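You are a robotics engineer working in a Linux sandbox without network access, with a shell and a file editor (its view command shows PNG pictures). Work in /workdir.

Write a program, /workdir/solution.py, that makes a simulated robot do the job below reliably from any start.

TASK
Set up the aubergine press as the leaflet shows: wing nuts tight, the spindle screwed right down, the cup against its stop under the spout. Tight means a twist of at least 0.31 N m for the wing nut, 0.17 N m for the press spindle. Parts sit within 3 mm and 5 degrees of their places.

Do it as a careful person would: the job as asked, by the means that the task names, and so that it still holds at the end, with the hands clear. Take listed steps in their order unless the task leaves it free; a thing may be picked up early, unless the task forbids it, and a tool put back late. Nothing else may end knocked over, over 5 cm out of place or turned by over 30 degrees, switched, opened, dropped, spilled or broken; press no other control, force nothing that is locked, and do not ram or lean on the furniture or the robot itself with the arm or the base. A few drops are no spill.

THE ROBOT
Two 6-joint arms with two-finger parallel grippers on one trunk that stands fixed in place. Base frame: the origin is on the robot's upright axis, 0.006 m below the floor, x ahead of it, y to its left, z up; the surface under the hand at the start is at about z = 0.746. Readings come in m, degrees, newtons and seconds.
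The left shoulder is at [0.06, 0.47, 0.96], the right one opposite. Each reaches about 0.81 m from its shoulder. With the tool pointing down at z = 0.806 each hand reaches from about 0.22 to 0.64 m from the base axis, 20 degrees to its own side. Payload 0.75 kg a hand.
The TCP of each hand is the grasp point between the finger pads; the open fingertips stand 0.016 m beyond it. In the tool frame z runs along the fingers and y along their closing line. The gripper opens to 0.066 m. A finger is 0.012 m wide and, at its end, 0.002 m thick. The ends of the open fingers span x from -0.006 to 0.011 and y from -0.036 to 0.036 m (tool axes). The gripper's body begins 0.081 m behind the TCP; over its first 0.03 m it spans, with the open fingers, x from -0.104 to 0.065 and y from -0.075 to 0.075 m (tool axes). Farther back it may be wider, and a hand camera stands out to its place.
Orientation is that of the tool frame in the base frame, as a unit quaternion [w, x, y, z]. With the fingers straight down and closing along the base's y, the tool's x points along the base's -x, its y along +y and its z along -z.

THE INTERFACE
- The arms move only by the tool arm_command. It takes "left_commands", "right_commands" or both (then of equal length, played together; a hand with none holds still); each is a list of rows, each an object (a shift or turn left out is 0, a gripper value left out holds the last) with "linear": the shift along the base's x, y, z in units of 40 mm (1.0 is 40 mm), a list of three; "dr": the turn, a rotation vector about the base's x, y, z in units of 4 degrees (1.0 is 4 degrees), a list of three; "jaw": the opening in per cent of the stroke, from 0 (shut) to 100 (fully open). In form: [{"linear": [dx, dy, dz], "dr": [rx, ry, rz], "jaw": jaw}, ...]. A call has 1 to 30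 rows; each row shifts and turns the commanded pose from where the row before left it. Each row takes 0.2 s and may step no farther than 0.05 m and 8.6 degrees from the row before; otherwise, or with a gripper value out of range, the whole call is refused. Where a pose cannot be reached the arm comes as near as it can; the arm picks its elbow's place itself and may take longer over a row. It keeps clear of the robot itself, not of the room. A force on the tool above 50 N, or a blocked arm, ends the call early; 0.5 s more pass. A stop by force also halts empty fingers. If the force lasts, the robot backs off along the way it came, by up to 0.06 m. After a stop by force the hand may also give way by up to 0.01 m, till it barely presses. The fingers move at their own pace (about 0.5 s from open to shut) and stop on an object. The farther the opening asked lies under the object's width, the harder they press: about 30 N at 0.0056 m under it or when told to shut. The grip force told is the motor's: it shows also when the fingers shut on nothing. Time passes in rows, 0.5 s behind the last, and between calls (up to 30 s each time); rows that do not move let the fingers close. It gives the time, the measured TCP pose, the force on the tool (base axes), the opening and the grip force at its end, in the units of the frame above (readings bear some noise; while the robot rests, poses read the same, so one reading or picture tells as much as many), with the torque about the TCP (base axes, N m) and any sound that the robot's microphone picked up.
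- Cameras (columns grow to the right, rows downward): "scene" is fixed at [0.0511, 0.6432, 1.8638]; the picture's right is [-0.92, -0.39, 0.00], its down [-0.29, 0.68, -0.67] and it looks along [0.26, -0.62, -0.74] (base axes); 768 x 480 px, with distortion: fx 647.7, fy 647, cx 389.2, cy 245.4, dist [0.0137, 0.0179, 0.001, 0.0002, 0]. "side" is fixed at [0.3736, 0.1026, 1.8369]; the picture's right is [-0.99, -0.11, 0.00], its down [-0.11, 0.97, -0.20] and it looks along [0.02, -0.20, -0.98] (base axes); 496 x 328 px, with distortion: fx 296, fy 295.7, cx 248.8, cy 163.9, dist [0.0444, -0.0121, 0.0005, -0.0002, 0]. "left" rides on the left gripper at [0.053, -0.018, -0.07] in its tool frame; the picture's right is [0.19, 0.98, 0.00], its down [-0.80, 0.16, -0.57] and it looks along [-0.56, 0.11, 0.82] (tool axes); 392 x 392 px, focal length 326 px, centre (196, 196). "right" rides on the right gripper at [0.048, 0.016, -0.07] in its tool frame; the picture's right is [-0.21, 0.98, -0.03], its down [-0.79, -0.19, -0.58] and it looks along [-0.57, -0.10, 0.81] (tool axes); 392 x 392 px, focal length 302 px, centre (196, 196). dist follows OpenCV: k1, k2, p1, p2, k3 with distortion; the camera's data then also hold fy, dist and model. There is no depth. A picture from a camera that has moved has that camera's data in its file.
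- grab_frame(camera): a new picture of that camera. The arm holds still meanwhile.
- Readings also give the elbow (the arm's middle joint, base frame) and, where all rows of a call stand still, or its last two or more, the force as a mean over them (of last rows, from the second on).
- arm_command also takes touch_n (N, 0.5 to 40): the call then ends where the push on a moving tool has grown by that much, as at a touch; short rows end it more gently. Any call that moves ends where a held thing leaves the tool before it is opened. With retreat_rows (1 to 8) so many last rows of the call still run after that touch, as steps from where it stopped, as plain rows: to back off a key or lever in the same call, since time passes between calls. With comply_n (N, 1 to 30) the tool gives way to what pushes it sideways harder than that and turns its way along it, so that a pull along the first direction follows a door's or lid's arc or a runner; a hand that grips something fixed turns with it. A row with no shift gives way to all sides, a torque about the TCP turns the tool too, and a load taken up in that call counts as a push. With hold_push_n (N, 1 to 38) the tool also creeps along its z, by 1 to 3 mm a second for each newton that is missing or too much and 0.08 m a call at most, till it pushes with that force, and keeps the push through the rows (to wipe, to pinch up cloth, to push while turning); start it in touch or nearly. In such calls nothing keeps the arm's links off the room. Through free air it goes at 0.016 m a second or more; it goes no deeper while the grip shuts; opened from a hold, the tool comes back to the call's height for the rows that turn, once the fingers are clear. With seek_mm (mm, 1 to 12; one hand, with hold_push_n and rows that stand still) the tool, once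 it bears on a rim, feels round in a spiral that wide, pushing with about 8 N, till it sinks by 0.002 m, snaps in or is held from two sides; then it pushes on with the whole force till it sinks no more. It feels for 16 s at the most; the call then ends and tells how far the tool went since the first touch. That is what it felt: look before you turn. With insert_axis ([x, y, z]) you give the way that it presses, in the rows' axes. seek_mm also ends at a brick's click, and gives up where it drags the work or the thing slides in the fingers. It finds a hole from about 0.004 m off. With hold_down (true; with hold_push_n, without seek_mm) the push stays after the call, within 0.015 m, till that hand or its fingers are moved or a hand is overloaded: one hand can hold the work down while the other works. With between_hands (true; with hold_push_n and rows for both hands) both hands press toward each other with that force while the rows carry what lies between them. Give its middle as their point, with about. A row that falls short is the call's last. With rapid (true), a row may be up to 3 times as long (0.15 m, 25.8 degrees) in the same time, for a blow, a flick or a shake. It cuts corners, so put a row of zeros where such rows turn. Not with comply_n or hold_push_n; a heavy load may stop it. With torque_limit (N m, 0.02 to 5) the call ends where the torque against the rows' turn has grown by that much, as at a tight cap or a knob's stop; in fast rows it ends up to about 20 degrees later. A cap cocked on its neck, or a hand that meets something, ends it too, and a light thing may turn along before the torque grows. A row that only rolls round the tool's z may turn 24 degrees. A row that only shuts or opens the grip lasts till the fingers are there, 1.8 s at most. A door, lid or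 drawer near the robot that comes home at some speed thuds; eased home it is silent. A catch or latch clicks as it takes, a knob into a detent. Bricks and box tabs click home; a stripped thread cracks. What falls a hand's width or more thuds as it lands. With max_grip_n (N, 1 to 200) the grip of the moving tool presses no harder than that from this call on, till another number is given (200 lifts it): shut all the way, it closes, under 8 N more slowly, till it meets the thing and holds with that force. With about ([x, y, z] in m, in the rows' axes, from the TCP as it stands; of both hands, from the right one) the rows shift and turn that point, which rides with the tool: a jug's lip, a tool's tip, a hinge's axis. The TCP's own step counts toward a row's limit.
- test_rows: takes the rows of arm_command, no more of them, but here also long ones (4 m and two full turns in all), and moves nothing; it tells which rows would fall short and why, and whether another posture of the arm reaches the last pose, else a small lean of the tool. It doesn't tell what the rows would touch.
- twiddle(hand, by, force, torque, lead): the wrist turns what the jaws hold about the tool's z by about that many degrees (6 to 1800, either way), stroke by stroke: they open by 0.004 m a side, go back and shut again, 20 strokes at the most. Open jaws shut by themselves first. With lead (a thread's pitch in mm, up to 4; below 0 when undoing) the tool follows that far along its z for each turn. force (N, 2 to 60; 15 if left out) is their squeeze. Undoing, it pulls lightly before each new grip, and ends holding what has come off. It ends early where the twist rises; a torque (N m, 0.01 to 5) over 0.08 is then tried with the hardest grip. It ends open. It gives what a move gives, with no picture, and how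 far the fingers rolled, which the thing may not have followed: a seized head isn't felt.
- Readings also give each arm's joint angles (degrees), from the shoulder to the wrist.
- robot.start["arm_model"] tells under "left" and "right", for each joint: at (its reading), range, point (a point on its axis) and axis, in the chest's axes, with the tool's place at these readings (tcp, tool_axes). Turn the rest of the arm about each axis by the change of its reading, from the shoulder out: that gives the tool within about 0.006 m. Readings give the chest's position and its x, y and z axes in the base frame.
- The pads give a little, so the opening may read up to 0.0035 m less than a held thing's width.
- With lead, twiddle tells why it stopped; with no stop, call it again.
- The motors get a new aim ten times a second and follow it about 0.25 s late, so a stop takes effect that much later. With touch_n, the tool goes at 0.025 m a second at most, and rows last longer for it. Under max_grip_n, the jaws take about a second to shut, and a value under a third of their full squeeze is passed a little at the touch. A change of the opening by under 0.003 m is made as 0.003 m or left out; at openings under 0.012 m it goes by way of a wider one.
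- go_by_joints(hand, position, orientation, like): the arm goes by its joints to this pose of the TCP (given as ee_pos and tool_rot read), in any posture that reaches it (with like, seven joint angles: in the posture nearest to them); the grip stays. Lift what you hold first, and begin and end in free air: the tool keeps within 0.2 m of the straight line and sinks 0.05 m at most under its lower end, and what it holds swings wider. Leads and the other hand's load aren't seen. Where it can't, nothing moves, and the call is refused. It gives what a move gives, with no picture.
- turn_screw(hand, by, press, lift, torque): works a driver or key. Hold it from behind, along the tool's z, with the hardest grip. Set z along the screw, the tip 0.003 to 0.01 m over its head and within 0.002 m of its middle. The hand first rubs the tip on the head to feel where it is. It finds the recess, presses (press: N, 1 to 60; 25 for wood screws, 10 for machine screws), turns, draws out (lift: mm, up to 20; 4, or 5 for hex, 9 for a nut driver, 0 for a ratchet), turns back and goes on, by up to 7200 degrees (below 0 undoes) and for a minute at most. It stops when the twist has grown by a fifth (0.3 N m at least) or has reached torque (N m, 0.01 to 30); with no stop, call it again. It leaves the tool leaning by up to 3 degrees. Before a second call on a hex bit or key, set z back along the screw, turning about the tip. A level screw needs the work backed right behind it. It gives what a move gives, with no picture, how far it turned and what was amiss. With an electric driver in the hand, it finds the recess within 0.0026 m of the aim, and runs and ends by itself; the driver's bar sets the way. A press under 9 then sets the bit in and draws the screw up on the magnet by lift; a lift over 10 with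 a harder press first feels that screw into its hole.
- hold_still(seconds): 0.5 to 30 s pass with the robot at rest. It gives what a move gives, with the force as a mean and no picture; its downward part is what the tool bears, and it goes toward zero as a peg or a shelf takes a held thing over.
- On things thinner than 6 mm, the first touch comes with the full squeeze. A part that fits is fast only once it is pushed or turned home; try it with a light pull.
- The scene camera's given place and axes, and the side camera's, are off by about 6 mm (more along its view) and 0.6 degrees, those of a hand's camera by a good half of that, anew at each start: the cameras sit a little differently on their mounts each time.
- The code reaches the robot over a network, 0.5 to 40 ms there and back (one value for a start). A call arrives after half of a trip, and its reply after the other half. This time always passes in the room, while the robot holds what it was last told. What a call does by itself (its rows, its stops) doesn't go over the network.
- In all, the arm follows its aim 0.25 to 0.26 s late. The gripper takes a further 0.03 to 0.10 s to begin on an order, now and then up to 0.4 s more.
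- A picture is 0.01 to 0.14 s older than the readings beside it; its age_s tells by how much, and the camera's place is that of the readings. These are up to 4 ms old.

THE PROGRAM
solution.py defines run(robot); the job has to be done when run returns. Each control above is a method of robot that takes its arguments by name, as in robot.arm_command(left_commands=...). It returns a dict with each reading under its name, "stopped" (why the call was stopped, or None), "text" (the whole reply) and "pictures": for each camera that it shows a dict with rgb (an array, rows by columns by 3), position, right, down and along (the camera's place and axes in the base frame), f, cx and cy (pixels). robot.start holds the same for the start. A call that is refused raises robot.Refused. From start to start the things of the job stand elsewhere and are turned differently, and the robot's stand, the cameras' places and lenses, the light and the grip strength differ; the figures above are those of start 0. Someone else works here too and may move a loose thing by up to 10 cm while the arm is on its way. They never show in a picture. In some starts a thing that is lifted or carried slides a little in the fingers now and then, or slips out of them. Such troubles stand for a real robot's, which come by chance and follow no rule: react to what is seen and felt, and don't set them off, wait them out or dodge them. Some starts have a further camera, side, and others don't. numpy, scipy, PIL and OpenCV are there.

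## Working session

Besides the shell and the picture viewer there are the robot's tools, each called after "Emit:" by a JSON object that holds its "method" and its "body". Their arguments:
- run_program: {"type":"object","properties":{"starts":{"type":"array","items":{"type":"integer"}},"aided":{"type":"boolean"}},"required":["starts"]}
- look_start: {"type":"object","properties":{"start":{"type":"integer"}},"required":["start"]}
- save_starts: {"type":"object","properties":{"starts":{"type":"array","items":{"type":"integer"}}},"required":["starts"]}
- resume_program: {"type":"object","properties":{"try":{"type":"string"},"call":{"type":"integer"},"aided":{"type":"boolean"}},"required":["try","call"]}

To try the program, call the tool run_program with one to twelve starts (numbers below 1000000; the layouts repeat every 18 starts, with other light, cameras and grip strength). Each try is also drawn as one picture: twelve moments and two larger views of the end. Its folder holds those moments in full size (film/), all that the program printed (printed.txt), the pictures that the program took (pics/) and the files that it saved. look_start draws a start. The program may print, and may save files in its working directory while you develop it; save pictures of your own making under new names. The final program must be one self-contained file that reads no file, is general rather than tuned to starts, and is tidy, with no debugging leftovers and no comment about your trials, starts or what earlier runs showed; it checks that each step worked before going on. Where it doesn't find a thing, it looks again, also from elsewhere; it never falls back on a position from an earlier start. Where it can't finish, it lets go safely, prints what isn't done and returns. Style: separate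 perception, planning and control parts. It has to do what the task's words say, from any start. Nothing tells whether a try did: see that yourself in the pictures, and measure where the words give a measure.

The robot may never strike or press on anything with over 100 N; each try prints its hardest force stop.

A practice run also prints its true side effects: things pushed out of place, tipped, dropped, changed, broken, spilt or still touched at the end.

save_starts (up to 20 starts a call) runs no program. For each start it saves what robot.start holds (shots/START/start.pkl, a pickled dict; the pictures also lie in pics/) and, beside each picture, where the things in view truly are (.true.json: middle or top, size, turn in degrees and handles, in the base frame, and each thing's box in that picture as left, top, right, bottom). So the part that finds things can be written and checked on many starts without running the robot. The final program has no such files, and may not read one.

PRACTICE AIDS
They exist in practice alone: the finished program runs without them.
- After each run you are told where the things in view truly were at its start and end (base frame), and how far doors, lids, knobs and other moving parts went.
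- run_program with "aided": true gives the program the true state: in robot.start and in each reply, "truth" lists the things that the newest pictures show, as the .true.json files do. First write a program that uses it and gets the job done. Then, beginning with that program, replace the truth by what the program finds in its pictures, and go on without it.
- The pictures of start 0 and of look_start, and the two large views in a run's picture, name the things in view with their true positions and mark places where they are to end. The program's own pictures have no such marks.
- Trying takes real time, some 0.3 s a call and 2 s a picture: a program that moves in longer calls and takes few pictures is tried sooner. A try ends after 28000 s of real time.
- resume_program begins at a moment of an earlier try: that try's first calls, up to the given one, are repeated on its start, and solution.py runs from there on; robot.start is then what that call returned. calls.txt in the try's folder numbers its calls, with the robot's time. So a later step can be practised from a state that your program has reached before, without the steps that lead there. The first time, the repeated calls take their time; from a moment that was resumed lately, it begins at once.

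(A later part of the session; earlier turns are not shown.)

```bash
cd /workdir && cat src/g_control.py src/h_job.py
```

```text
# ======================================================================================
# Control
# ======================================================================================

JOINT_SCATTER = np.array([0.06, 0.12, 0.25, 0.2, 0.2, 0.2]) * DEG
JOINT_PACE = np.array([3.0, 3.0, 4.0, 5.5, 5.0, 7.0]) * DEG


class Link:
    """The line to the robot; keeps the newest readings."""

    def __init__(self, robot):
        self.robot, self.reply = robot, robot.start

    def call(self, name, **arguments):
        self.reply = getattr(self.robot, name)(**arguments)
        return self.reply

    def joints(self):
        return {hand: inverse(hand, read_pose(self.reply, hand)) for hand in SIDE}

    def openings(self):
        return {hand: self.reply[hand + "_opening"] for hand in SIDE}

    def picture(self, camera):
        return self.robot.grab_frame(camera=camera)["pictures"][camera]


class Halted(Trouble):
    """The robot ended a move early."""


class Arm:
    """Moves one soft arm. Each joint rests anywhere within a friction band about its aim, so the
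    aim is led ahead to move a joint and set in the middle of the band to keep it still."""

    def __init__(self, link, rig, hand):
        self.link, self.rig, self.hand = link, rig, hand
        self.bias = np.zeros(6)
        self.aim = self.q - self.band(self.q)[0]

    @property
    def q(self):
        return inverse(self.hand, read_pose(self.link.reply, self.hand))

    @property
    def tool(self):
        return self.rig.tool(self.hand, self.q)

    @property
    def opening(self):
        return self.link.reply[self.hand + "_opening"]

    @property
    def heading(self):
        return bearing(self.tool.r[:, 1]) - 90 * DEG

    @property
    def twist(self):
        """The torque about the upright with which the tool is held back from turning clockwise."""
        return self.link.reply[self.hand + "_ft_torque"][2]

    def band(self, q):
        """The middle and the half width of each joint's band, from its aim."""
        elbow, wrist, tool = skeleton(self.hand, q)
        reach = norm(level(wrist + 0.1 * tool.r[:, 2] - shoulder(self.hand)))
        droop = 0.4 * jacobian(self.hand, q)[3:].T @ np.cross(UP, tool.r[:, 2])
        middle = np.array([0.0, 2.6 * reach, 0.32, droop[3], droop[4], 0.0])
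        return middle * DEG + self.bias, np.array([0.16, 0.25 + 1.75 * reach, 0.45, 0.15, 0.2, 0.15]) * DEG

    def anchor(self):
        """Sets the commanded pose to a known one, since rows only tell changes."""
        aim = self.q - self.band(self.q)[0]
        pose = forward(self.hand, aim)
        x, y, z, w = Rotation.from_matrix(pose.r).as_quat()
        self.aim = aim
        try:
            self.link.call("go_by_joints", hand=self.hand, position=pose.p.tolist(), orientation=[w, x, y, z],
                           like=self.link.reply[self.hand + "_joint angles"])
        except self.link.robot.Refused:
            return False
        return True

    def send(self, aims, rest=1, **limits):
        """Plays these aims, one a row unless a step is too long for that."""
        poses = [forward(self.hand, self.aim)]
        for before, aim in zip([self.aim] + aims, aims):
            step = forward(self.hand, aim).minus(poses[-1])
            pieces = 1 + int(max(norm(step[:3]) / 0.047, norm(step[3:]) / (8 * DEG)))
            poses += [forward(self.hand, q) for q in np.linspace(before, aim, pieces + 1)[1:]]
        steps = [b.minus(a) for a, b in zip(poses, poses[1:])] + [np.zeros(6)] * rest
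        rows = [{"linear": (s[:3] / 0.04).tolist(), "dr": (s[3:] / (4 * DEG)).tolist()} for s in steps]
        self.aim = aims[-1]
        for i in range(0, len(rows), 30):
            reply = self.link.call("arm_command", **{self.hand + "_commands": rows[i:i + 30]}, **limits)
            if reply["stopped"] or "out of reach" in reply["text"]:
                self.anchor()
                raise Halted(f"the {self.hand} arm was stopped: {reply['stopped'] or 'out of reach'}")

    def follow(self, path, rest=2, **limits):
        """Takes the joints through these values, one a row."""
        path = np.array([self.q, *path])
        ways = np.clip(np.diff(path, axis=0) / (0.03 * DEG), -1, 1)
        aims = []
        for q, way in zip(path, [0.7 * ways[0], *ways]):
            middle, half = self.band(q)
            aims.append(q - middle + way * half)
        self.send(aims, rest, **limits)

    def travel(self, route, pace=1.0, **limits):
        """Follows a finely spaced route, easing in and out."""
        route = np.array(route)
        done = np.concatenate([[0], np.cumsum(np.abs(np.diff(route, axis=0) / JOINT_PACE).max(1) + 1e-9)]) / pace
        rows = int(done[-1]) + 3
        speeds = np.minimum(np.minimum(np.arange(1, rows + 1), np.arange(rows, 0, -1)), 3)
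        marks = done[-1] * np.cumsum(speeds) / speeds.sum()
        self.follow(np.column_stack([np.interp(marks, done, joint) for joint in route.T]), **limits)

    def slide(self, goal, pace=0.5):
        """Moves the tool in a straight line."""
        self.travel([self.rig.joints(self.hand, pose) for pose in straight(self.tool, goal, 16)], pace)

    def swing(self, axis, angle, goal=None, pace=1.0, **limits):
        """Turns the tool about the upright through a point; on the way it makes up what it would miss a goal by."""
        start = self.tool
        poses = straight(start, goal.turned(-angle * UP, axis) if goal else start, 24)
        self.travel([self.rig.joints(self.hand, pose.turned(part * UP, axis))
                     for pose, part in zip(poses, np.linspace(0, angle, 24))], pace, **limits)

    def miss(self, goal, point):
        """How far this point of the tool frame, and the tool's turn, are from where the goal has them."""
        return (goal @ Pose(point)).minus(self.tool @ Pose(point))

    def nudge(self, goal, point, tolerance, push=0.0):
        """One small move toward the goal by as few joints as will do. The push turns the shoulder's aim
        on downward. Gives how far each joint ended from where it was expected."""
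        q, miss = self.q, self.miss(goal, point) / tolerance
        effect = jacobian(self.hand, q + self.rig.errors[self.hand][12:], point) / tolerance[:, None]
        steps = [np.linalg.lstsq(effect * chosen, miss, rcond=1e-6)[0] * chosen
                 for chosen in itertools.product((0, 1), (1,) if push else (0, 1), *[(0, 1)] * 4)]
        step = min(steps, key=lambda s: ((effect @ s - miss) ** 2).sum()
                   + ((effect * (s != 0) * (JOINT_SCATTER + 0.1 * abs(s))) ** 2).sum() * 0.5)
        middle, half = self.band(q)
        aim = q + step - middle + np.sign(step) * half
        if push:
            aim[1] = q[1] + max(step[1], 0.0) - middle[1] + half[1] + push
        self.send([aim])
        return self.q - q - step

    def settle(self, goal, point=(0.0, 0.0, 0.0), aside=1 * MM, height=2 * MM, turn=1 * DEG, tries=14):
        """Brings the tool to the goal in free air."""
        tolerance = np.array([aside, aside, height, turn, turn, turn])
        for attempt in range(tries):
            miss = self.miss(goal, point) / tolerance
            if max(norm(miss[:2]), abs(miss[2]), norm(miss[3:])) < 1 + attempt / tries:
                break
            self.bias = np.clip(self.bias + 0.3 * self.nudge(goal, point, tolerance), -2 * DEG, 2 * DEG)

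    def lower(self, goal, point=(0.0, 0.0, 0.0), firmness=1.3 * DEG):
        """Goes straight down to the goal, or until something bears the tool; gives the height that is left."""
        tolerance, step = np.array([0.6 * MM, 0.6 * MM, 1.5 * MM, DEG, DEG, DEG]), 3.5 * MM
        push, height = 0.0, -self.miss(goal, point)[2]
        while push < firmness and height > 0:
            self.nudge(goal.shifted((height - step) * UP), point, tolerance, push + 1e-6)
            sunk, height = height + self.miss(goal, point)[2], -self.miss(goal, point)[2]
            push = push + 0.45 * DEG if sunk < 0.9 * MM else max(push - 0.3 * DEG * (sunk > step), 0.0)
        return height

    def relax(self):
        """Stops pressing: sets each aim to where the joint is."""
        self.send([self.q - self.band(self.q)[0]])

    def jaws(self, opening, force=200):
        rows = [{"jaw": float(np.clip(100 * opening / JAW_STROKE, 0, 100))}, {"linear": [0, 0, 0]}]
        self.link.call("arm_command", max_grip_n=force, **{self.hand + "_commands": rows})


# ======================================================================================
# Skills: looking, taking, setting down, screwing
# ======================================================================================

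# Viewpoints high above the table: bearing from the shoulder toward the middle, reach, height, turn, lean, roll.
SURVEY = ((0, 0.28, 1.09, 0, -25, 0), (5, 0.42, 1.12, 25, -10, 15), (8, 0.49, 1.10, 60, 15, 0),
          (20, 0.40, 1.06, -15, 5, -20), (25, 0.29, 1.14, 10, -15, 0), (30, 0.44, 1.06, -35, -15, 0),
          (35, 0.56, 1.10, 20, 40, 20), (42, 0.42, 1.12, 0, 0, -15), (45, 0.58, 1.06, -45, 25, 0),
          (55, 0.45, 1.06, 15, -15, 10), (58, 0.48, 1.10, -70, 5, -10), (50, 0.58, 1.08, -10, 45, 0))


class Skills:
    def __init__(self, robot):
        self.link = Link(robot)
        self.rig = Rig(robot.start)
        self.scene = Scene(self.rig)
        self.planner = Planner(self.rig, self.scene)
        self.arms = {hand: Arm(self.link, self.rig, hand) for hand in SIDE}
        self.fixed_cameras = [name for name in robot.start["pictures"] if name not in SIDE]

    @property
    def plan(self):
        self.planner.note_arms(self.link.joints(), self.link.openings())
        return self.planner

    def view(self, camera):
        return self.rig.view(camera, self.link.picture(camera), self.link.joints(), self.link.openings())

    def move(self, hand, q):
        self.arms[hand].travel(self.plan.route(hand, q), 0.7 if hand in self.scene.held else 1.0)

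    def rest_posture(self, hand):
        return inverse(hand, Pose(shoulder(hand) + [0.24, 0.1 * SIDE[hand], 0.13], tool_axes(20 * DEG * SIDE[hand], 0)))

    def park(self, hand):
        if np.abs(self.arms[hand].q - self.rest_posture(hand)).max() > 5 * DEG:
            self.move(hand, self.rest_posture(hand))

    def survey(self, offset=0.0):
        """Pictures of the whole table from both hands and the fixed cameras."""
        views = [self.view(camera) for camera in self.fixed_cameras]
        for hand, arm in self.arms.items():
            inward = -SIDE[hand] * DEG
            for way, reach, height, turn, lean, roll in SURVEY:
                place = level(shoulder(hand)) + reach * along(way * inward + offset) + height * UP
                axes = tool_axes((way + turn) * inward, lean * DEG, roll * inward)
                arm.travel([arm.q, inverse(hand, Pose(place, axes))])
                views.append(self.view(hand))
            arm.travel([arm.q, self.rest_posture(hand)])
        return views

    def get_ready(self):
        """Calibrates the arms and finds the press and its parts."""
        for hand, arm in self.arms.items():
            arm.travel([arm.q, self.rest_posture(hand)])
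            arm.anchor()
        views, missing = [], ["table"]
        for offset in (0, 8 * DEG, -8 * DEG):
            views += self.survey(offset)
            calibrate(self.rig, views)
            missing = self.scene.search_all(views)
            if not missing:
                return
        raise Trouble("not found: " + ", ".join(missing))

    def look(self, hand, points, distance, count=2, screens=(), views=()):
        """Adds pictures of these points by one hand's camera, each from another side."""
        views = list(views)
        for _ in range(count):
            self.move(hand, self.plan.lookout(hand, points, distance, [v.pose.p for v in views], screens))
            views.append(self.view(hand))
        return views

    def refit(self, name, views, spread):
        """Corrects where a thing stands; tells whether all the views show it there."""
        fit = self.scene.fit(name, self.scene.things[name], views, spread)
        if fit and fit.weakest > 0.75 * GOOD_FIT[fit.thing.kind]:
            self.scene.things[name] = fit.thing
            return True
        return False

    def refit_held(self, hand, views, spread):
        fit = EdgeFit(self.rig, self.scene.held[hand], views, spread, self.scene.others(None), hand)
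        if fit.quality > 0.9 * GOOD_FIT[fit.thing.kind]:
            self.scene.held[hand] = fit.thing
            return True
        return False

    def find(self, name):
        """Looks for a thing that is not where it was: about that place first, then all over the table."""
        last = self.scene.things[name]
        hand = "left" if last.pose.p[1] > -0.05 else "right"
        self.park(OTHER[hand])
        below = level(last.pose.p) + self.rig.table * UP
        around = np.array([below + 0.08 * along(a * DEG) + 0.02 * UP for a in range(0, 360, 45)])
        views = self.look(hand, around, 0.36, 3, [Thing("zone", Pose(below), solids=[Tube(130, 0, 60)])])
        if not self.scene.search_again(name, views + [self.view(camera) for camera in self.fixed_cameras]):
            self.park(hand)
            if not self.scene.search_again(name, self.survey()):
                raise Trouble(f"the {name} is not to be found")

    def reach(self, name, hand, hold, opening):
        """Takes two close looks at a thing and sets the open fingers about it; tells whether it was at its place."""
        arm, things = self.arms[hand], self.scene.things
        self.park(OTHER[hand])
        arm.jaws(JAW_STROKE)
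        eye = approach(things[name].pose @ hold)[0] @ self.rig.mount(hand).p
        self.move(hand, self.plan.lookout(hand, things[name].surface()[::4], 0.19, [eye]))
        views = [self.view(hand)]
        if not self.refit(name, views, upright_leeway(PARTS[name], 2)):
            return False
        self.move(hand, self.rig.joints(hand, approach(things[name].pose @ hold)[0]))
        if not self.refit(name, views + [self.view(hand)], upright_leeway(PARTS[name], 2)):
            return False
        _, above, grasp = approach(things[name].pose @ hold)
        arm.jaws(opening)
        arm.slide(above)
        arm.settle(above, aside=1.5 * MM, height=4 * MM)
        arm.slide(grasp.shifted(2 * MM * UP), 0.25)
        arm.settle(grasp, height=1.3 * MM)
        return True

    def grasp(self, hand, thing, grip):
        """Shuts the fingers; tells whether they stopped at the thing's width."""
        arm = self.arms[hand]
        arm.jaws(0.0, HANDLING[thing.kind].force)
        say("opening %.1f for %.1f" % (arm.opening / MM, grip.width * thing.scale))
        return arm.opening > 1 * MM and -4.5 < arm.opening / MM - grip.width * thing.scale < 3 + 0.1 * grip.width

    def take(self, name, leg):
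        """Picks a thing up; tells whether that worked."""
        hand, things = leg.hold.hand, self.scene.things
        arm = self.arms[hand]
        things[name] = things[name].at(leg.start)
        if not self.reach(name, hand, leg.hold.tool, opening_for(leg.hold.grip)):
            return False
        if not self.grasp(hand, things[name], leg.hold.grip):
            arm.jaws(opening_for(leg.hold.grip))
            self.withdraw(hand)
            return False
        held = arm.tool.inverse() @ things[name].pose
        held = held.shifted([0, leg.hold.tool.inverse().p[1] - held.p[1], 0])
        self.scene.held[hand] = things.pop(name).at(held)
        arm.slide(arm.tool.shifted(HANDLING[PARTS[name]].lift * MM * UP), 0.3)
        self.refit_held(hand, [self.view(hand)], leeway((1.5, 1, 1.5), (3, 3, 3)))
        return True

    def measure(self, hand, base, points):
        """Sees, with both hands' cameras, where the held thing is against its base."""
        views = self.look(OTHER[hand], points, 0.17 + norm(np.ptp(points, axis=0)) / 2, views=[self.view(hand)])
        self.park(OTHER[hand])
        if base:
            self.refit(base, views, leeway((1.5, 1.5, 1), (0, 0, 0.3 * (base in SYMMETRY))))
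        return any(self.refit_held(hand, views, leeway((2 * wide,) * 3, (3 * wide,) * 3)) for wide in (1, 3))

    def tool_for(self, hand, pose):
        """The tool's pose that brings the held thing to this pose."""
        return pose @ self.scene.held[hand].pose.inverse()

    def withdraw(self, hand):
        away, above, _ = approach(self.arms[hand].tool)
        self.arms[hand].slide(above, 0.3)
        self.arms[hand].slide(away)

    def let_go(self, hand, name):
        arm = self.arms[hand]
        arm.relax()
        held, width = self.scene.held.pop(hand), arm.opening
        self.scene.things[name] = held.at(arm.tool @ held.pose)
        arm.jaws(width + 8 * MM)
        arm.jaws(width + 21 * MM)
        self.withdraw(hand)

    def insert(self, hand, base, seat, depth):
        """Lowers the held thing into its seat, a pose in its base's frame, which it enters from this height."""
        arm = self.arms[hand]
        for _ in range(4):
            pose = self.scene.things[base].pose @ seat if base else seat
            self.move(hand, self.rig.joints(hand, self.tool_for(hand, pose).shifted((depth + HOVER) * UP)))
            surface = self.scene.held[hand].at(pose.shifted((depth + HOVER / 2) * UP)).surface()
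            if not self.measure(hand, base, surface[surface[:, 2] < surface[:, 2].min() + 0.03][::3]):
                continue
            pose = self.scene.things[base].pose @ seat if base else seat
            goal, point = self.tool_for(hand, pose), self.scene.held[hand].pose.p
            arm.slide(goal.shifted((depth + 8 * MM) * UP), 0.3)
            arm.settle(goal.shifted((depth + 5 * MM) * UP), point, aside=0.7 * MM, turn=0.8 * DEG)
            if depth > 15 * MM:
                if arm.lower(goal.shifted((depth - 9 * MM) * UP), point) > 0:
                    say("blocked at the rim")
                    arm.slide(goal.shifted((depth + HOVER) * UP), 0.3)
                    continue
                arm.slide(goal.shifted(6 * MM * UP), 0.3)
            left = arm.lower(goal.shifted(-10 * MM * UP), point) - 10 * MM
            say("left %.1f" % (left / MM), tr(self.scene.held[hand].kind))
            if left < 4 * MM and (self.scene.held[hand].kind not in THREADS or self.engage(hand)):
                return
            arm.slide(arm.tool.shifted((depth + HOVER) * UP), 0.3)
        raise Trouble("it does not go into its seat")

    def engage(self, hand):
        """Turns the held thing into its thread; tells whether it then withstands a light pull."""
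        arm = self.arms[hand]
        start, axis = arm.tool, arm.tool @ self.scene.held[hand].pose.p
        angle = -self.plan.room_to_turn(hand, axis)
        arm.swing(axis, angle, start.turned(angle * UP, axis).shifted(-3 * MM * UP), 0.5)
        low = arm.tool
        arm.slide(low.shifted(10 * MM * UP), 0.2)
        risen = arm.tool.p[2] - low.p[2]
        say("engage %.0f risen %.1f" % (angle / DEG, risen / MM), tr(self.scene.held[hand].kind), arm.opening)
        arm.relax()
        return risen < 5 * MM

    def push_home(self, hand, pose):
        """Slides the held thing, which stands on something, to this pose."""
        arm, point = self.arms[hand], self.scene.held[hand].pose.p
        goal = self.tool_for(hand, pose)
        goal = goal.shifted((arm.tool.p[2] - goal.p[2] + 1.5 * MM) * UP)
        arm.slide(goal.shifted(4 * MM * unit(level(arm.tool.p - goal.p))), 0.15)
        arm.settle(goal, point, aside=0.7 * MM, tries=8)
        arm.lower(goal.shifted(-8 * MM * UP), point)

    def screw_down(self, name):
        """Turns a started nut or spindle, stroke by stroke, until it is tight."""
        things, stance = self.scene.things, self.plan.stance(name)
        arm, thread = self.arms[stance.hand], THREADS[PARTS[name]]
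        say("STANCE", stance.hand, "%.2f" % stance.cost, np.degrees(stance[2:]))
        heading, grip = next_stroke(things[name], stance)
        hold = things[name].pose.inverse() @ screwing_pose(things[name], grip, stance.lean, heading)
        if not self.reach(name, arm.hand, hold, JAW_STROKE):
            raise Trouble(f"the {name} is not on its thread")
        bears = False
        for _ in range(int(16 * thread.travel / thread.pitch)):
            grip = self.swing_back(name, stance)
            if self.grasp(arm.hand, things[name], grip):
                before = arm.heading
                twists = self.stroke(arm, things[name].pose.p, stance.low, thread, bears)
                turned = wrap(arm.heading - before)
                say("stroke %.0f" % (turned / DEG), np.array(twists), things[name].pose.p / MM, "%.0f" % (things[name].pose.yaw / DEG), tr(PARTS[name], things[name].pose.p))
                sunk = thread.pitch * MM * turned / (2 * math.pi)
                things[name] = things[name].at(things[name].pose.turned(turned * UP).shifted(sunk * UP))
                bears = twists[-1] > thread.snug
                arm.relax()
                if is_tight(twists, thread):
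                    arm.jaws(JAW_STROKE)
                    return self.withdraw(arm.hand)
            arm.jaws(JAW_STROKE)
        raise Trouble(f"the {name} does not get tight")

    def swing_back(self, name, stance):
        """Takes the open fingers to where the next stroke begins, as the hand's camera sees it; gives the grip."""
        arm, things = self.arms[stance.hand], self.scene.things
        heading, grip = next_stroke(things[name], stance)
        for _ in range(3):
            arm.swing(things[name].pose.p, wrap(heading - arm.heading),
                      screwing_pose(things[name], grip, stance.lean, heading), 1.2)
            views, planned = [self.view(arm.hand)], heading
            if not any(self.refit(name, views, leeway((wide, wide, wide), (0, 0, 8 * wide))) for wide in (0.7, 2.5)):
                raise Trouble(f"the {name} is not between the fingers")
            heading, grip = next_stroke(things[name], stance)
            if abs(heading - planned) < 6 * DEG:
                break
        arm.settle(screwing_pose(things[name], grip, stance.lean, heading), (0, 0, 0), 1.2 * MM, 1.5 * MM, 2 * DEG, 8)
        return grip

    @staticmethod
    def stroke(arm, axis, end, thread, bears):
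        """Turns to the end heading, in small steps once the thing bears; gives the twist after each step."""
        twists = [arm.twist]
        if not bears:
            try:
                arm.swing(axis, wrap(end - arm.heading), torque_limit=0.12)
                return [arm.twist]
            except Halted:
                pass
        while wrap(arm.heading - end) > 2 * DEG and not is_tight(twists, thread):
            arm.swing(axis, -5 * DEG, pace=0.5)
            twists.append(arm.twist)
            say("   step", tr("", axis), self_text(arm))
        return twists


def is_tight(twists, thread):
    """Whether the twist has reached its mark, or has stayed near it while the fingers began to slip."""
    firm = [twist for twist in twists[1:] if twist > thread.snug]
    return len(firm) >= 2 and twists[-1] > thread.tight or len(firm) >= 5
```

```bash
cd /workdir && cat src/i_steps.py exp/all.py dev/wrap.py build.py rl.py ed.py
```

```text
# ======================================================================================
# The job
# ======================================================================================

BAR_SEAT = PLATE_TOP + TUBE_LENGTH
Step = namedtuple("Step", "name base point rim run_up", defaults=(0.0,))
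Step.__doc__ = """A part, what it goes onto, its place there, the height at which it first meets that, and how far
in front of its place it is set down (mm)."""
STEPS = (
    Step("basket", "press", (0, 0, DISH_FLOOR), 81),
    Step("plunger", "basket", (0, 0, 53), 81),
    Step("first tube", "press", (0, ROD_OFFSET, PLATE_TOP), ROD_TOP),
    Step("second tube", "press", (0, -ROD_OFFSET, PLATE_TOP), ROD_TOP),
    Step("crossbar", "press", (0, 0, BAR_SEAT), ROD_TOP),
    Step("first nut", "press", (0, ROD_OFFSET, ROD_TOP), ROD_TOP),
    Step("second nut", "press", (0, -ROD_OFFSET, ROD_TOP), ROD_TOP),
    Step("spindle", "crossbar", (0, 0, BOSS_TOP), BOSS_TOP),
    Step("cup", "press", (CUP_PLACE + 1, 0, PLATE_TOP), PLATE_TOP, 24),
)


def place_of(step, scene):
    base, kind = scene.things[step.base], PARTS[step.name]
    poses = spun(Pose(base.point(*step.point), rot_z(base.pose.yaw + 90 * DEG)), 180 if kind == "crossbar" else 10)
    entry = base.pose.r @ [-step.run_up, 0, step.rim - step.point[2]] * base.scale * MM + HOVER * UP
    return Place(poses, entry, -30 * DEG * (kind in THREADS))


class Job(Skills):
    def deal(self, first, second):
        """Shares two like parts between their two places in the easier way."""
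        things = self.scene.things
        twins, costs = (things[first.name], things[second.name]), []
        for order in (twins, twins[::-1]):
            things[first.name], things[second.name] = order
            costs.append(self.plan.carry(first.name, place_of(first, self.scene))[0])
            del things[first.name]
            costs[-1] += self.plan.carry(second.name, place_of(second, self.scene))[0]
        say("deal", np.array(costs))
        things[first.name], things[second.name] = twins if costs[0] <= costs[1] else twins[::-1]

    def bring(self, step):
        """Carries a part to its seat, by way of the table if it has to change hands; gives the hand that did it."""
        things = self.scene.things
        for _ in range(8):
            place = place_of(step, self.scene)
            cost, leg, spare = self.plan.carry(step.name, place)
            if cost == math.inf:
                raise Trouble(f"no hand can carry the {step.name} from where it lies")
            hand = leg.hold.hand
            say("LEG", step.name, hand, "%.2f" % leg.cost, "relay" if spare else "", "lean %.0f" % (180 - leg.hold.tool.tilt / DEG), leg.hold.grip)
            if not self.take(step.name, leg):
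                self.find(step.name)
            elif spare:
                self.insert(hand, None, leg.goal, 0.0)
                self.let_go(hand, step.name)
                things[step.name] = things[step.name].at(leg.goal)
            else:
                inward = things[step.base].pose.inverse()
                self.insert(hand, step.base, inward @ leg.goal.shifted(level(place.entry)), place.entry[2] - HOVER)
                if step.run_up:
                    self.push_home(hand, things[step.base].pose @ inward @ leg.goal)
                self.let_go(hand, step.name)
                return hand
        raise Trouble(f"the {step.name} could not be fetched")

    def in_place(self, step, hand):
        """Looks whether a part sits where it belongs."""
        things, kind = self.scene.things, PARTS[step.name]
        points = things[step.name].surface()[::4]
        self.arms[hand].jaws(JAW_STROKE)
        views = self.look(hand, points, 0.14 + norm(np.ptp(points, axis=0)) / 2, views=[self.view(hand)])
        self.refit(step.base, views, leeway((1.5, 1.5, 1), (0, 0, 0.3 * (step.base in SYMMETRY))))
        spread = upright_leeway(kind, 2) + leeway((0, 0, 1), (1, 1, 0))
        if not any(self.refit(step.name, views, wide * spread) for wide in (1, 3)):
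            self.find(step.name)
        offset = things[step.name].pose.p - things[step.base].point(*step.point)
        say("CHECK", step.name, offset / MM, "tilt %.1f" % (things[step.name].pose.tilt / DEG), tr(kind, things[step.name].pose.p))
        return norm(level(offset)) < 3 * MM and -8 * MM < offset[2] < 3 * MM and things[step.name].pose.tilt < 4 * DEG

    def assemble(self, step):
        for _ in range(3):
            if self.in_place(step, self.bring(step)):
                if PARTS[step.name] in THREADS:
                    self.screw_down(step.name)
                return
        raise Trouble(f"the {step.name} does not stay in its place")

    def work(self, first=0):
        for step, following in list(zip(STEPS, STEPS[1:] + STEPS[:1]))[first:]:
            say("=====", step.name, "clock %.0f" % self.link.reply["clock"])
            if PARTS[step.name] == PARTS[following.name]:
                self.deal(step, following)
            self.assemble(step)
def experiment(j):
    j.get_ready()
    for n,t in j.scene.things.items(): say(n,t.pose.p/MM,'%.1f %.3f'%(t.pose.yaw/DEG,t.scale))
    j.work()
    for h in SIDE: j.park(h)
    j.view('scene'); say(tr(''))


# ---- development wrapper ----
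import pickle,time,base64,zlib,traceback
np.set_printoptions(precision=2,suppress=True,linewidth=220)
DEV=dict(calls=[],fits=[],views={},n=0,job=None,t0=time.time())
def _pt(t): return (t.kind,t.pose.p.copy(),t.pose.r.copy(),t.scale)
def _tp(t): return Thing(t[0],Pose(t[1],t[2]),t[3])
def _snap(j):
    return dict(mounts={k:(m.p,m.r) for k,m in j.rig.mounts.items()},errors={k:e.copy() for k,e in j.rig.errors.items()},table=j.rig.table,
        things={k:_pt(t) for k,t in j.scene.things.items()},held={k:_pt(t) for k,t in j.scene.held.items()},
        arms={h:{k:(v.copy() if hasattr(v,'copy') else v) for k,v in vars(a).items() if k not in('link','rig')} for h,a in j.arms.items()},fixed=list(j.fixed_cameras))
def _restore(j,s):
    j.rig.mounts={k:Pose(*m) for k,m in s['mounts'].items()}; j.rig.errors=s['errors']; j.rig.table=s['table']
    j.scene.things.update({k:_tp(t) for k,t in s['things'].items()}); j.scene.held.update({k:_tp(t) for k,t in s['held'].items()})
    for h,a in j.arms.items(): vars(a).update(s['arms'][h])
    j.fixed_cameras=s['fixed']
_LOG=open('say.txt','w')
def say(*a): print('[%d]'%DEV['n'],*a,flush=True,file=_LOG)
class _Robot:
    def __init__(s,r,start=None): s.r=r; s.start=start or r.start; s.Refused=r.Refused
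    def __getattr__(s,name):
        def f(**k):
            if DEV['calls'] and DEV['job']:
                a=DEV['calls'][-1]['state']['arms']; st=DEV['calls'][-1]['state']=_snap(DEV['job'])
                for h in a: st['arms'][h]={**a[h],'bias':st['arms'][h]['bias']}
            DEV['n']+=1
            where='>'.join(f.name for f in traceback.extract_stack()[4:-1] if f.name not in('call','send','<listcomp>'))
            try: r=getattr(s.r,name)(**k)
            except s.Refused as e: say('REFUSED',name,e); raise
            if r.get('stopped'): say('STOPPED',r['stopped'],where)
            if r.get('truth'): DEV['truth']={**DEV.get('truth',{}),'now':r['truth']}
            for l in r['text'].splitlines():
                if 'sound' in l or 'heard' in l: say('SOUND',l,where)
            small={**r,'pictures':{n:{a:b for a,b in p.items() if a!='rgb'} for n,p in (r.get('pictures') or {}).items()}}
            DEV['calls'].append(dict(n=DEV['n'],name=name,args=k,reply=small,where=where,state=_snap(DEV['job'])))
            return r
        return f
_vi=View.__init__
def _view_init(s,*a):
    _vi(s,*a); s.n=DEV['n']; DEV['views'][s.n]=(s.name,s.joints,s.openings)
View.__init__=_view_init
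_fi=EdgeFit.__init__
def _fit_init(s,rig,guess,views,spread,others=(),hand=None):
    _fi(s,rig,guess,views,spread,others,hand)
    DEV['fits'].append(dict(n=DEV['n'],guess=_pt(guess),thing=_pt(s.thing),views=[v.n for v in views],spread=spread,others=[_pt(o) for o in others],hand=hand,quality=s.quality,count=s.count))
    if len(views)<9: say('  fit#%d'%(len(DEV['fits'])-1),guess.kind,hand or '',[v.n for v in views],'q%.2f n%d'%(s.quality,s.count),'d',s.change[:3]/MM,s.change[3:6]/DEG)
EdgeFit.__init__=_fit_init
def run(robot):
    R=pickle.loads(zlib.decompress(base64.b64decode(RESUME))) if RESUME else None
    j=DEV['job']=(globals().get('Job') or Skills)(_Robot(robot,R and {**R['reply'],**{k:v for k,v in robot.start.items()},'pictures':{}}))
    if R: _restore(j,R['state']); DEV['n']=R['n']
    try: experiment(j)
    except Exception as e: say(traceback.format_exc()); print('FAILED',DEV['n'],repr(e),'>'.join(f.name for f in traceback.extract_tb(e.__traceback__)[2:]))
    finally:
        say('real time %.0f s, cpu %.0f s'%(time.time()-DEV['t0'],time.process_time()))
        pickle.dump({k:DEV[k] for k in('calls','fits','views')},open('log.pkl','wb'))
TN={'basket':'basket','plunger':'plunger','tube':'tube','crossbar':'crossbar','nut':'nut','spindle':'spindle','cup':'cup','block':'block'}
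def tr(kind,near=None):
    T=[t for t in DEV.get('truth',{}).get('now',[]) if kind in t['name']]
    if near is not None and T: T=[min(T,key=lambda t:norm(np.array([*t['centre'][:2],t['foot_top_z'][0]])-near))]
    return ' ; '.join('%s yaw %s tilt %s z %s'%(t['centre'],t['yaw'],t['tilt'],t['foot_top_z'])+''.join(' %s=%s'%kv for kv in t.items() if kv[0] not in('name','centre','yaw','tilt','foot_top_z','size')) for t in T)
def self_text(a):
    r=a.link.reply; return 'head %.1f F %s T %s roll %.2f open %.1f'%(a.heading/DEG,r[a.hand+'_force'],r[a.hand+'_ft_torque'],-a.tool.r[:,2]@r[a.hand+'_ft_torque'],a.opening/MM)
def rng(j,h,tool,c):
    ok=lambda a: strain(j.rig.joints(h,tool.turned(a*DEG*UP,c)))<math.inf
    lo=hi=0
    while ok(lo-3) and lo>-180: lo-=3
    while ok(hi+3) and hi<180: hi+=3
    return lo,hi
def rep(j,h,tag,kind='nut',i=0):
    a=j.arms[h]; r=j.link.reply
    say(tag,tr(kind).split(';')[i],'F',r[h+'_force'],'T',r[h+'_ft_torque'],'open %.1f'%(a.opening/MM),'aim-q',(a.aim+a.band(a.q)[0]-a.q)/DEG)
#!/usr/bin/env python3
"""build.py final | build.py EXP [RUN CALL]"""
import sys,glob,pickle,zlib,base64,re
src=''.join(open(f).read() for f in sorted(glob.glob('/workdir/src/[a-z]_*.py')))
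if sys.argv[1]=='final':
    src=re.sub(r'(?m)^ *say\(.*\n','',src)
else:
    R=None
    if len(sys.argv)>2:
        C=pickle.load(open(f'/workdir/runs/{sys.argv[2]}/log.pkl','rb'))['calls']; n=int(sys.argv[3]); C=[c for c in C if c['n']<=n]
        print(C[-1]['n'],C[-1]['name'],C[-1]['where'])
        rep=[c['reply'] for c in C if 'left_ee_pos' in c['reply']][-1]
        R=base64.b64encode(zlib.compress(pickle.dumps(dict(n=n,state=C[-1]['state'],reply=rep)))).decode()
    src+=open('/workdir/dev/wrap.py').read()+f'RESUME={R!r}\n'+open(f'/workdir/exp/{sys.argv[1]}.py').read()
compile(src,'solution.py','exec'); open('/workdir/solution.py','w').write(src)
"""run-log loader"""
from lib import *
def _tp(t): return Thing(t[0],Pose(t[1],t[2]),t[3])
class Run:
    def __init__(s,d):
        s.d=d=sorted(glob.glob(f'/workdir/runs/{d}'))[-1]; L=pickle.load(open(d+'/log.pkl','rb'))
        s.calls={c['n']:c for c in L['calls']}; s.fits=L['fits']; s.vi=L['views']; s.last=max(s.calls); s._v={}
        fs=[f for f in sorted(glob.glob(d+'/pics/*.png'),key=lambda f:int(os.path.basename(f).split('_')[0])) if not os.path.basename(f).startswith('000')]
        ns=[n for n,c in s.calls.items() if c['name']=='grab_frame']; s.files=dict(zip(ns[::-1],fs[::-1]))
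    def rig(s,n=None):
        st=s.calls[n or s.last]['state']; r=Rig({'pictures':{}}); r.mounts={k:Pose(*m) for k,m in st['mounts'].items()}; r.errors={k:e.copy() for k,e in st['errors'].items()}; r.table=st['table']; return r
    def scene(s,n=None):
        st=s.calls[n or s.last]['state']; sc=Scene(s.rig(n)); sc.things={k:_tp(t) for k,t in st['things'].items()}; sc.held={k:_tp(t) for k,t in st['held'].items()}; return sc
    def reply(s,n):
        while 'left_ee_pos' not in s.calls[n]['reply']: n-=1
        return s.calls[n]['reply']
    def q(s,n,h): return inverse(h,read_pose(s.reply(n),h))
    def planner(s,n):
        sc=s.scene(n); p=Planner(sc.rig,sc); p.note_arms({h:s.q(n,h) for h in SIDE},{h:s.reply(n)[h+'_opening'] for h in SIDE}); return p
    def view(s,n,rig=None):
        name,j,o=s.vi[n]; pic={**s.calls[n]['reply']['pictures'][name],'rgb':cv2.imread(s.files[n])[...,::-1]}
        v=(rig or s.rig()).view(name,pic,j,o); v.n=n; return v
    def views(s,a=0,b=10**9,rig=None): rig=rig or s.rig(); return [s.view(n,rig) for n in sorted(s.vi) if a<=n<=b]
    def truth(s,n,name=None):
        T=s.calls[n]['reply'].get('truth') or []
        return [t for t in T if name is None or name in t['name']]
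    def show(s,ns,cols=4,sc=1.0,out='tmp/a.png'): mont([cv2.imread(s.files[n]) for n in ns if n in s.files],out,cols,sc,[str(n) for n in ns if n in s.files])
def crop(v,things,size=400,centre=None,rad=None,raw=False,dots=True,others=()):
    if centre is None:
        p=things[0].surface(); px=v.project(p); ok=v.contains(px,0); px=px[ok] if ok.any() else v.centre[None]+[[-190,-190],[190,190]]; lo,hi=px.min(0),px.max(0); c=(lo+hi)/2; h=(hi-lo).max()*0.6+6
    else: c=v.project(centre); h=rad*v.f/v.pose.local(centre)[2]
    k=size/2/h; M=np.array([[k,0,size/2-k*c[0]],[0,k,size/2-k*c[1]]])
    im=cv2.warpAffine(v.rgb[...,::-1],M,(size,size),flags=cv2.INTER_CUBIC)
    im=(255*np.clip(im*(0.8/np.percentile(v.rgb.max(-1),90)),0,1)**0.75).astype(np.uint8); out=[im.copy()] if raw else []
    for th in things if dots else []:
        p,_=th.outline(v.pose.p)
        for o in list(things)+list(others):
            if o is not th and len(p): p=p[~o.hides(v.pose.p,p)]
        for q in v.project(p)*k+M[:,2]:
            if abs(q).max()<2000: cv2.circle(im,tuple((q*8).round().astype(int)),9,(0,255,0) if th is things[0] else (255,0,255),-1,cv2.LINE_AA,3)
    cv2.putText(im,'%s %s'%(getattr(v,'n',''),v.name),(3,14),0,0.45,(0,255,255),1)
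    return out+[im]
def showfits(R,ids,size=320,cols=4,raw=False,full=False):
    ims=[]
    for i in ids:
        f=R.fits[i]; rig=R.rig(f['n']); th=_tp(f['thing'])
        for n in f['views']:
            v=R.view(n,rig); t=th.at(rig.tool(f['hand'],v.joints[f['hand']])@th.pose) if f['hand'] else th
            o=crop(v,[t],size,raw=raw,others=[_tp(o) for o in f['others']],**(dict(centre=v.pose@[0,0,1],rad=196/v.f) if full else {})); cv2.putText(o[-1],'#%d q%.2f'%(i,f['quality']),(3,30),0,0.45,(0,255,255),1); ims+=o
    mont(ims,'tmp/a.png',cols)
def sub(f,a,b):
    f=[g for g in __import__('glob').glob('/workdir/src/%s_*.py'%f)][0] if len(f)==1 else f
    s=open(f).read(); assert s.count(a)==1,(f,a,s.count(a)); open(f,'w').write(s.replace(a,b))
def between(f,a,b,new):
    f=[g for g in __import__('glob').glob('/workdir/src/%s_*.py'%f)][0] if len(f)==1 else f
    s=open(f).read(); assert s.count(a)==1,(f,a,s.count(a)); i=s.index(a); j=s.index(b,i+1) if b else len(s); open(f,'w').write(s[:i]+new+s[j:])
```

```bash
cd /workdir && cat src/a_geom.py src/b_shapes.py
```

```text
"""Sets up the aubergine press with two soft six-joint arms.

Parts of this file: geometry, shapes, perception, planning, control, and the job itself.
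Lengths are in metres and angles in radians unless a name says otherwise.
"""
import itertools
import math
from collections import namedtuple

import cv2
import numpy as np
from scipy import ndimage, sparse
from scipy.optimize import least_squares
from scipy.sparse.csgraph import connected_components
from scipy.spatial import ConvexHull
from scipy.spatial.transform import Rotation

DEG = math.pi / 180
MM = 1e-3
UP = np.array([0.0, 0.0, 1.0])
SIDE = {"left": 1.0, "right": -1.0}
OTHER = {"left": "right", "right": "left"}


class Trouble(Exception):
    """A step did not work out."""


# ======================================================================================
# Geometry and kinematics
# ======================================================================================

UPPER_ARM, FOREARM, HAND_LENGTH = 0.3059, 0.3000, 0.1997
ELBOW_CRANK = 11.2 * DEG


def norm(v):
    return np.linalg.norm(v, axis=-1)


def unit(v):
    v = np.asarray(v, float)
    return v / np.maximum(np.linalg.norm(v, axis=-1, keepdims=True), 1e-12)


def level(v):
    return np.asarray(v, float) * [1.0, 1.0, 0.0]


def bearing(v):
    return math.atan2(v[1], v[0])


def along(heading):
    return np.array([math.cos(heading), math.sin(heading), 0.0])


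def wrap(angle, period=2 * math.pi):
    return (angle + period / 2) % period - period / 2


def rot(vector):
    return cv2.Rodrigues(np.asarray(vector, float))[0]


def rotvec(matrix):
    return Rotation.from_matrix(matrix).as_rotvec()


def rot_z(a):
    c, s = math.cos(a), math.sin(a)
    return np.array([[c, -s, 0.0], [s, c, 0.0], [0.0, 0.0, 1.0]])


def rot_y(a):
    c, s = math.cos(a), math.sin(a)
    return np.array([[c, 0.0, s], [0.0, 1.0, 0.0], [-s, 0.0, c]])


def skew(v):
    s = np.zeros(v.shape + (3,))
    s[..., 0, 1], s[..., 0, 2], s[..., 1, 2] = -v[..., 2], v[..., 1], -v[..., 0]
    return s - np.swapaxes(s, -1, -2)


class Pose:
    """A rigid frame: origin p, axes in the columns of r."""

    def __init__(self, p=(0.0, 0.0, 0.0), r=None):
        self.p = np.array(p, float)
        self.r = np.eye(3) if r is None else r

    def __matmul__(self, other):
        if isinstance(other, Pose):
            return Pose(self.p + self.r @ other.p, self.r @ other.r)
        return np.asarray(other, float) @ self.r.T + self.p

    def inverse(self):
        return Pose(-self.r.T @ self.p, self.r.T)

    def local(self, points):
        return (points - self.p) @ self.r

    def shifted(self, by):
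        return Pose(self.p + by, self.r)

    def turned(self, vector, about=None):
        r = rot(vector)
        return Pose(self.p if about is None else about + r @ (self.p - about), r @ self.r)

    def minus(self, other):
        """The shift and the turn that lead from the other frame to this one."""
        return np.concatenate([self.p - other.p, rotvec(self.r @ other.r.T)])

    @property
    def yaw(self):
        return bearing(self.r[:, 0])

    @property
    def tilt(self):
        return math.acos(max(-1.0, min(1.0, self.r[2, 2])))


def tool_axes(heading, lean, roll=0.0):
    """Fingers leaning from straight down toward the heading; without roll they close level."""
    return rot_z(heading) @ rot_y(math.pi - lean) @ rot_z(roll)


def shoulder(hand):
    return np.array([0.06, 0.47 * SIDE[hand], 0.96])


def skeleton(hand, q):
    """Elbow, wrist and tool pose of the nominal arm."""
    m = -SIDE[hand]
    waist = rot_z(m * q[0])
    elbow = shoulder(hand) + UPPER_ARM * (waist @ rot_y(q[1] + ELBOW_CRANK))[:, 2]
    forearm = waist @ rot_y(q[1] + q[2])
    wrist = elbow + FOREARM * forearm[:, 2]
    r = forearm @ rot_z(m * q[3]) @ rot_y(q[4]) @ rot_z(m * q[5])
    return elbow, wrist, Pose(wrist + HAND_LENGTH * r[:, 2], r)


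def forward(hand, q):
    return skeleton(hand, q)[2]


def inverse(hand, tool):
    """Joints of the nominal arm, elbow up; beyond its reach the arm comes out stretched."""
    m = -SIDE[hand]
    w = tool.p - HAND_LENGTH * tool.r[:, 2] - shoulder(hand)
    d = math.sqrt(w @ w)
    c = max(-1.0, min(1.0, (d * d - UPPER_ARM ** 2 - FOREARM ** 2) / (2 * UPPER_ARM * FOREARM)))
    bend = math.acos(c)
    q1 = math.acos(w[2] / d) - math.atan2(FOREARM * math.sin(bend), UPPER_ARM + FOREARM * c) - ELBOW_CRANK
    q2 = bend + ELBOW_CRANK
    e = (rot_z(bearing(w)) @ rot_y(q1 + q2)).T @ tool.r
    return np.array([m * bearing(w), q1, q2, m * math.atan2(e[1, 2], e[0, 2]),
                     math.acos(max(-1.0, min(1.0, e[2, 2]))), m * math.atan2(e[2, 1], -e[2, 0])])


def jacobian(hand, q, point=(0.0, 0.0, 0.0)):
    """How a point of the tool frame shifts, and the tool turns, with each joint."""
    elbow, wrist, tool = skeleton(hand, q)
    m = -SIDE[hand]
    across = rot_z(m * q[0])[:, 1]
    axes = np.array([m * UP, across, across, m * unit(wrist - elbow), tool.r @ rot_z(-m * q[5])[:, 1], m * tool.r[:, 2]])
    hinges = np.array([shoulder(hand), shoulder(hand), elbow, wrist, wrist, wrist])
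    return np.hstack([np.cross(axes, tool @ point - hinges), axes]).T


def straight(start, goal, count):
    way = goal.minus(start)
    return [start.turned(t * way[3:]).shifted(t * way[:3]) for t in np.linspace(0, 1, count)]


def read_pose(reply, hand):
    w, x, y, z = reply[hand + "_tool_rot"]
    return Pose(reply[hand + "_ee_pos"], Rotation.from_quat([x, y, z, w]).as_matrix())


# ======================================================================================
# Shapes (in millimetres, at scale 1; the scale is measured at each start)
# ======================================================================================

def spaced(length):
    """Fractions at which an edge of this length is sampled."""
    count = int(min(max(1.5 * abs(length) ** 0.6, 2), 60))
    return (np.arange(count) + 0.5) / count


class Tube:
    """An upright cylinder. It may have a bore, have six lobes, or be a sector (middle, half width in degrees)."""

    def __init__(self, radius, low, high, bore=0.0, at=(0.0, 0.0), sector=(0, 180), lobes=0.0):
        self.radius, self.low, self.high, self.bore, self.lobes = radius, low, high, bore, lobes
        self.at = np.array([*at, 0.0])
        self.middle, self.half = np.radians(sector)
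        points, tangents = [], []
        for r, z in itertools.product((radius, bore) if bore else (radius,), (low, high)):
            a = self.middle + self.half * (2 * spaced(2 * self.half * r) - 1)
            outward = np.column_stack([np.cos(a), np.sin(a), 0 * a])
            points.append(self.at + (r + lobes * np.cos(6 * a))[:, None] * outward + z * UP)
            tangents.append(unit(r * np.cross(UP, outward) - 6 * lobes * np.sin(6 * a)[:, None] * outward))
        self.points, self.tangents = np.vstack(points), np.vstack(tangents)
        self.heights = np.outer(low + (high - low) * spaced(high - low), UP)

    def outline(self, eye):
        e = eye - self.at
        graze = math.acos(min(1.0, self.radius / max(math.hypot(e[0], e[1]), 1e-6)))
        flanks = [self.at + self.radius * along(a) + self.heights for a in (bearing(e) - graze, bearing(e) + graze)
                  if abs(wrap(a - self.middle)) <= self.half and not self.lobes]
        return (np.vstack([self.points] + flanks),
                np.vstack([self.tangents, np.tile(UP, (len(flanks) * len(self.heights), 1))]))

    def hides(self, eye, points):
        p, d = points - self.at, eye - points
        a, b = d[:, 0] ** 2 + d[:, 1] ** 2 + 1e-9, p[:, 0] * d[:, 0] + p[:, 1] * d[:, 1]
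        nearest = p[:, 0] ** 2 + p[:, 1] ** 2 - b * b / a
        planes = (np.array([[self.low + SKIN], [self.high - SKIN]]) - p[:, 2]) / (d[:, 2] + 1e-9)
        chord = np.sqrt(np.maximum((self.radius - SKIN) ** 2 - nearest, 0) / a)
        enter = np.maximum(np.maximum(planes.min(0), -b / a - chord), 0)
        leave = np.minimum(np.minimum(planes.max(0), -b / a + chord), 1)
        hidden = enter < leave
        if self.bore:
            walls = [self.distance(points + t[:, None] * d) < -SKIN / 2 for t in (enter, leave)]
            hidden &= walls[0] | walls[1]
        return hidden

    def distance(self, points):
        p = points - self.at
        r = np.hypot(p[..., 0], p[..., 1])
        aside = np.maximum(r - self.radius, self.bore - r) if self.bore else r - self.radius - self.lobes
        if self.half < 3:
            aside = np.maximum(aside, r * (abs(wrap(np.arctan2(p[..., 1], p[..., 0]) - self.middle)) - self.half))
        beyond = np.maximum(self.low - p[..., 2], p[..., 2] - self.high)
        return np.where((aside > 0) & (beyond > 0), np.hypot(aside, beyond), np.maximum(aside, beyond))


class Hull:
    """The convex body that some corners span."""

    def __init__(self, corners):
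        corners = np.array(corners, float)
        hull = ConvexHull(corners)
        self.planes = np.unique(hull.equations.round(5), axis=0)
        points, tangents, faces = [], [], []
        for i, neighbours in enumerate(hull.neighbors):
            for j in neighbours:
                if i < j and hull.equations[i, :3] @ hull.equations[j, :3] < 0.999:
                    a, b = corners[np.intersect1d(hull.simplices[i], hull.simplices[j])]
                    for share in spaced(norm(b - a)):
                        points.append(a + share * (b - a))
                        tangents.append(unit(b - a))
                        faces.append(hull.equations[[i, j]])
        self.points, self.tangents, self.faces = np.array(points), np.array(tangents), np.array(faces)
        self.sharp = (self.faces[:, 0, :3] * self.faces[:, 1, :3]).sum(1) < 0.6

    def outline(self, eye):
        facing = self.faces @ [*eye, 1.0] > 0
        drawn = self.sharp | (facing[:, 0] != facing[:, 1])
        return self.points[drawn], self.tangents[drawn]

    def hides(self, eye, points):
        gap = points @ self.planes[:, :3].T + self.planes[:, 3] + SKIN
        rate = (eye - points) @ self.planes[:, :3].T + 1e-9
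        enter = np.where(rate < 0, -gap / rate, 0).max(1, initial=0)
        return enter < np.where(rate > 0, -gap / rate, 1).min(1, initial=1)

    def distance(self, points):
        return (points @ self.planes[:, :3].T + self.planes[:, 3]).max(-1)


def box(xs, ys, zs):
    return Hull(list(itertools.product(xs, ys, zs)))


def cone(*rings):
    return Hull([1.004 * radius * along(a * DEG) + z * UP for radius, z in rings for a in range(0, 360, 12)])


class Thing:
    """A body made of tubes and hulls, at a pose and a scale."""

    def __init__(self, kind, pose, scale=1.0, solids=None):
        self.kind, self.pose, self.scale = kind, pose, scale
        self.solids = SHAPES[kind] if solids is None else solids

    def at(self, pose, scale=None):
        return Thing(self.kind, pose, scale or self.scale, self.solids)

    def point(self, x, y, z):
        return self.pose @ (np.array([x, y, z]) * self.scale * MM)

    def own(self, points):
        return self.pose.local(points) / (self.scale * MM)

    def outline(self, eye):
        """Points and tangents of the edges that an eye at this place sees."""
        e = self.own(eye)
        points, tangents = map(np.vstack, zip(*(s.outline(e) for s in self.solids)))
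        for solid in self.solids:
            seen = ~solid.hides(e, points)
            points, tangents = points[seen], tangents[seen]
        return self.pose @ (points * self.scale * MM), tangents @ self.pose.r.T

    def hides(self, eye, points):
        e, p = self.own(eye), self.own(points)
        return np.any([s.hides(e, p) for s in self.solids], axis=0)

    def distance(self, points):
        p = self.own(points)
        return np.min([s.distance(p) for s in self.solids], axis=0) * self.scale * MM

    def bounds_distance(self, points):
        """A quick figure that the distance is not under."""
        corners, p = np.vstack([s.points for s in self.solids]), self.own(points)
        return (np.maximum(corners.min(0) - p, p - corners.max(0)).max(-1) - 2) * self.scale * MM

    def surface(self):
        """Points on the thing's edges and on its upright faces."""
        layers = [s.points for s in self.solids]
        layers += [level(s.points[::3]) + h for s in self.solids if isinstance(s, Tube) for h in s.heights[1::3]]
        return self.pose @ (np.vstack(layers) * self.scale * MM)


def press_shape():
    solids = [box((-141.4, 80.4), (-116.1, 116.1), (0, PLATE_TOP)), cone((45, PLATE_TOP), (43, 22), (26, 27)),
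              Tube(25.8, 22, 68), cone((68.6, 67.5), (72.6, 86)), Tube(69.6, 85, 86),
              box((-92.9, -69), (-10.4, 10.4), (67.4, 70.5)),
              Tube(31.2, PLATE_TOP, 21.3, 26.7, at=(CUP_PLACE, 0), sector=(0, 90))]
    for s in (-1, 1):
        solids += [Tube(3.7, PLATE_TOP, ROD_TOP, at=(0, s * ROD_OFFSET)),
                   box((-92.9, -70), (s * 10.4, s * 13.0), (67.4, 81.7))]
    return solids


def wing(side):
    profile = ((6.5, 3), (12, 3), (23, 14.5), (21.8, 20), (19, 22.4), (15.5, 22.4), (12.5, 20.5), (6.5, 11))
    return Hull([(side * x, y, z) for x, z in profile for y in (-2.2, 2.2)])


def finger_shape(side, sections):
    return Hull([(x, side * y, z) for z, xs, ys in sections for x in xs for y in ys])


SKIN = 0.15
JAW_STROKE = 0.066
PLATE_TOP, DISH_FLOOR, ROD_TOP, ROD_OFFSET, CUP_PLACE = 15.0, 71.3, 195.4, 91.3, -105.3
TUBE_LENGTH, BAR_TOP, BOSS_TOP = 158.0, 14.1, 18.2
SHAPES = {
    "press": press_shape(),
    "basket": [Tube(48.3, 0, 81, 46.4), Tube(44, 0, 56.4)],
    "plunger": [Tube(43.7, 0, 13), Tube(15.1, 13, 45.7)],
    "tube": [Tube(10.05, 0, TUBE_LENGTH, 5.9)],
    "crossbar": [box((-109.3, 109.3), (-17.1, 17.1), (0, BAR_TOP)), Tube(14.3, BAR_TOP, BOSS_TOP, 7.6)]
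    + [Tube(5.9, BAR_TOP - 1, BAR_TOP, at=(s * ROD_OFFSET, 0)) for s in (-1, 1)],
    "nut": [Tube(9, 0, 11, 5.2), wing(-1), wing(1)],
    "spindle": [Tube(5.8, 0, 70.5), Tube(11.7, 70.5, 78.3), Tube(24.4, 78.3, 94.8, lobes=2.1)],
    "cup": [cone((24.3, 0), (28.6, 40.7)), Tube(25.1, 39.7, 40.7)],
    "block": [box((-101, 101), (-30.4, 30.4), (0, 32.5))],
    "leaflet": [Hull([(x, y, z) for x, z in ((-97, 0), (97, 0), (50, 268)) for y in (-212, 212)])],
    "gripper": [box((-19, 21), (-76, 76), (-106, -77)), box((-32, 28), (-28, 28), (-215, -106)),
                box((-107, -32), (-23, 23), (-146, -89))],
    "link": [Tube(33, -25, 325)],
    "trunk": [box((-300, 183), (-620, 620), (0, 838))] + [Tube(85, 835, 1000, at=(60, s * 470)) for s in (-1, 1)],
}
FINGER_SECTIONS = ((16, (-2, 8.5), (0, 1.5)), (-35, (-13, 19), (3.5, 22)), (-55, (-24, 31), (5.5, 26)),
                   (-80, (-17, 24), (6, 26)))
FINGERS = {s: [finger_shape(s, FINGER_SECTIONS[:2]), finger_shape(s, FINGER_SECTIONS[1:])] for s in (-1, 1)}
```

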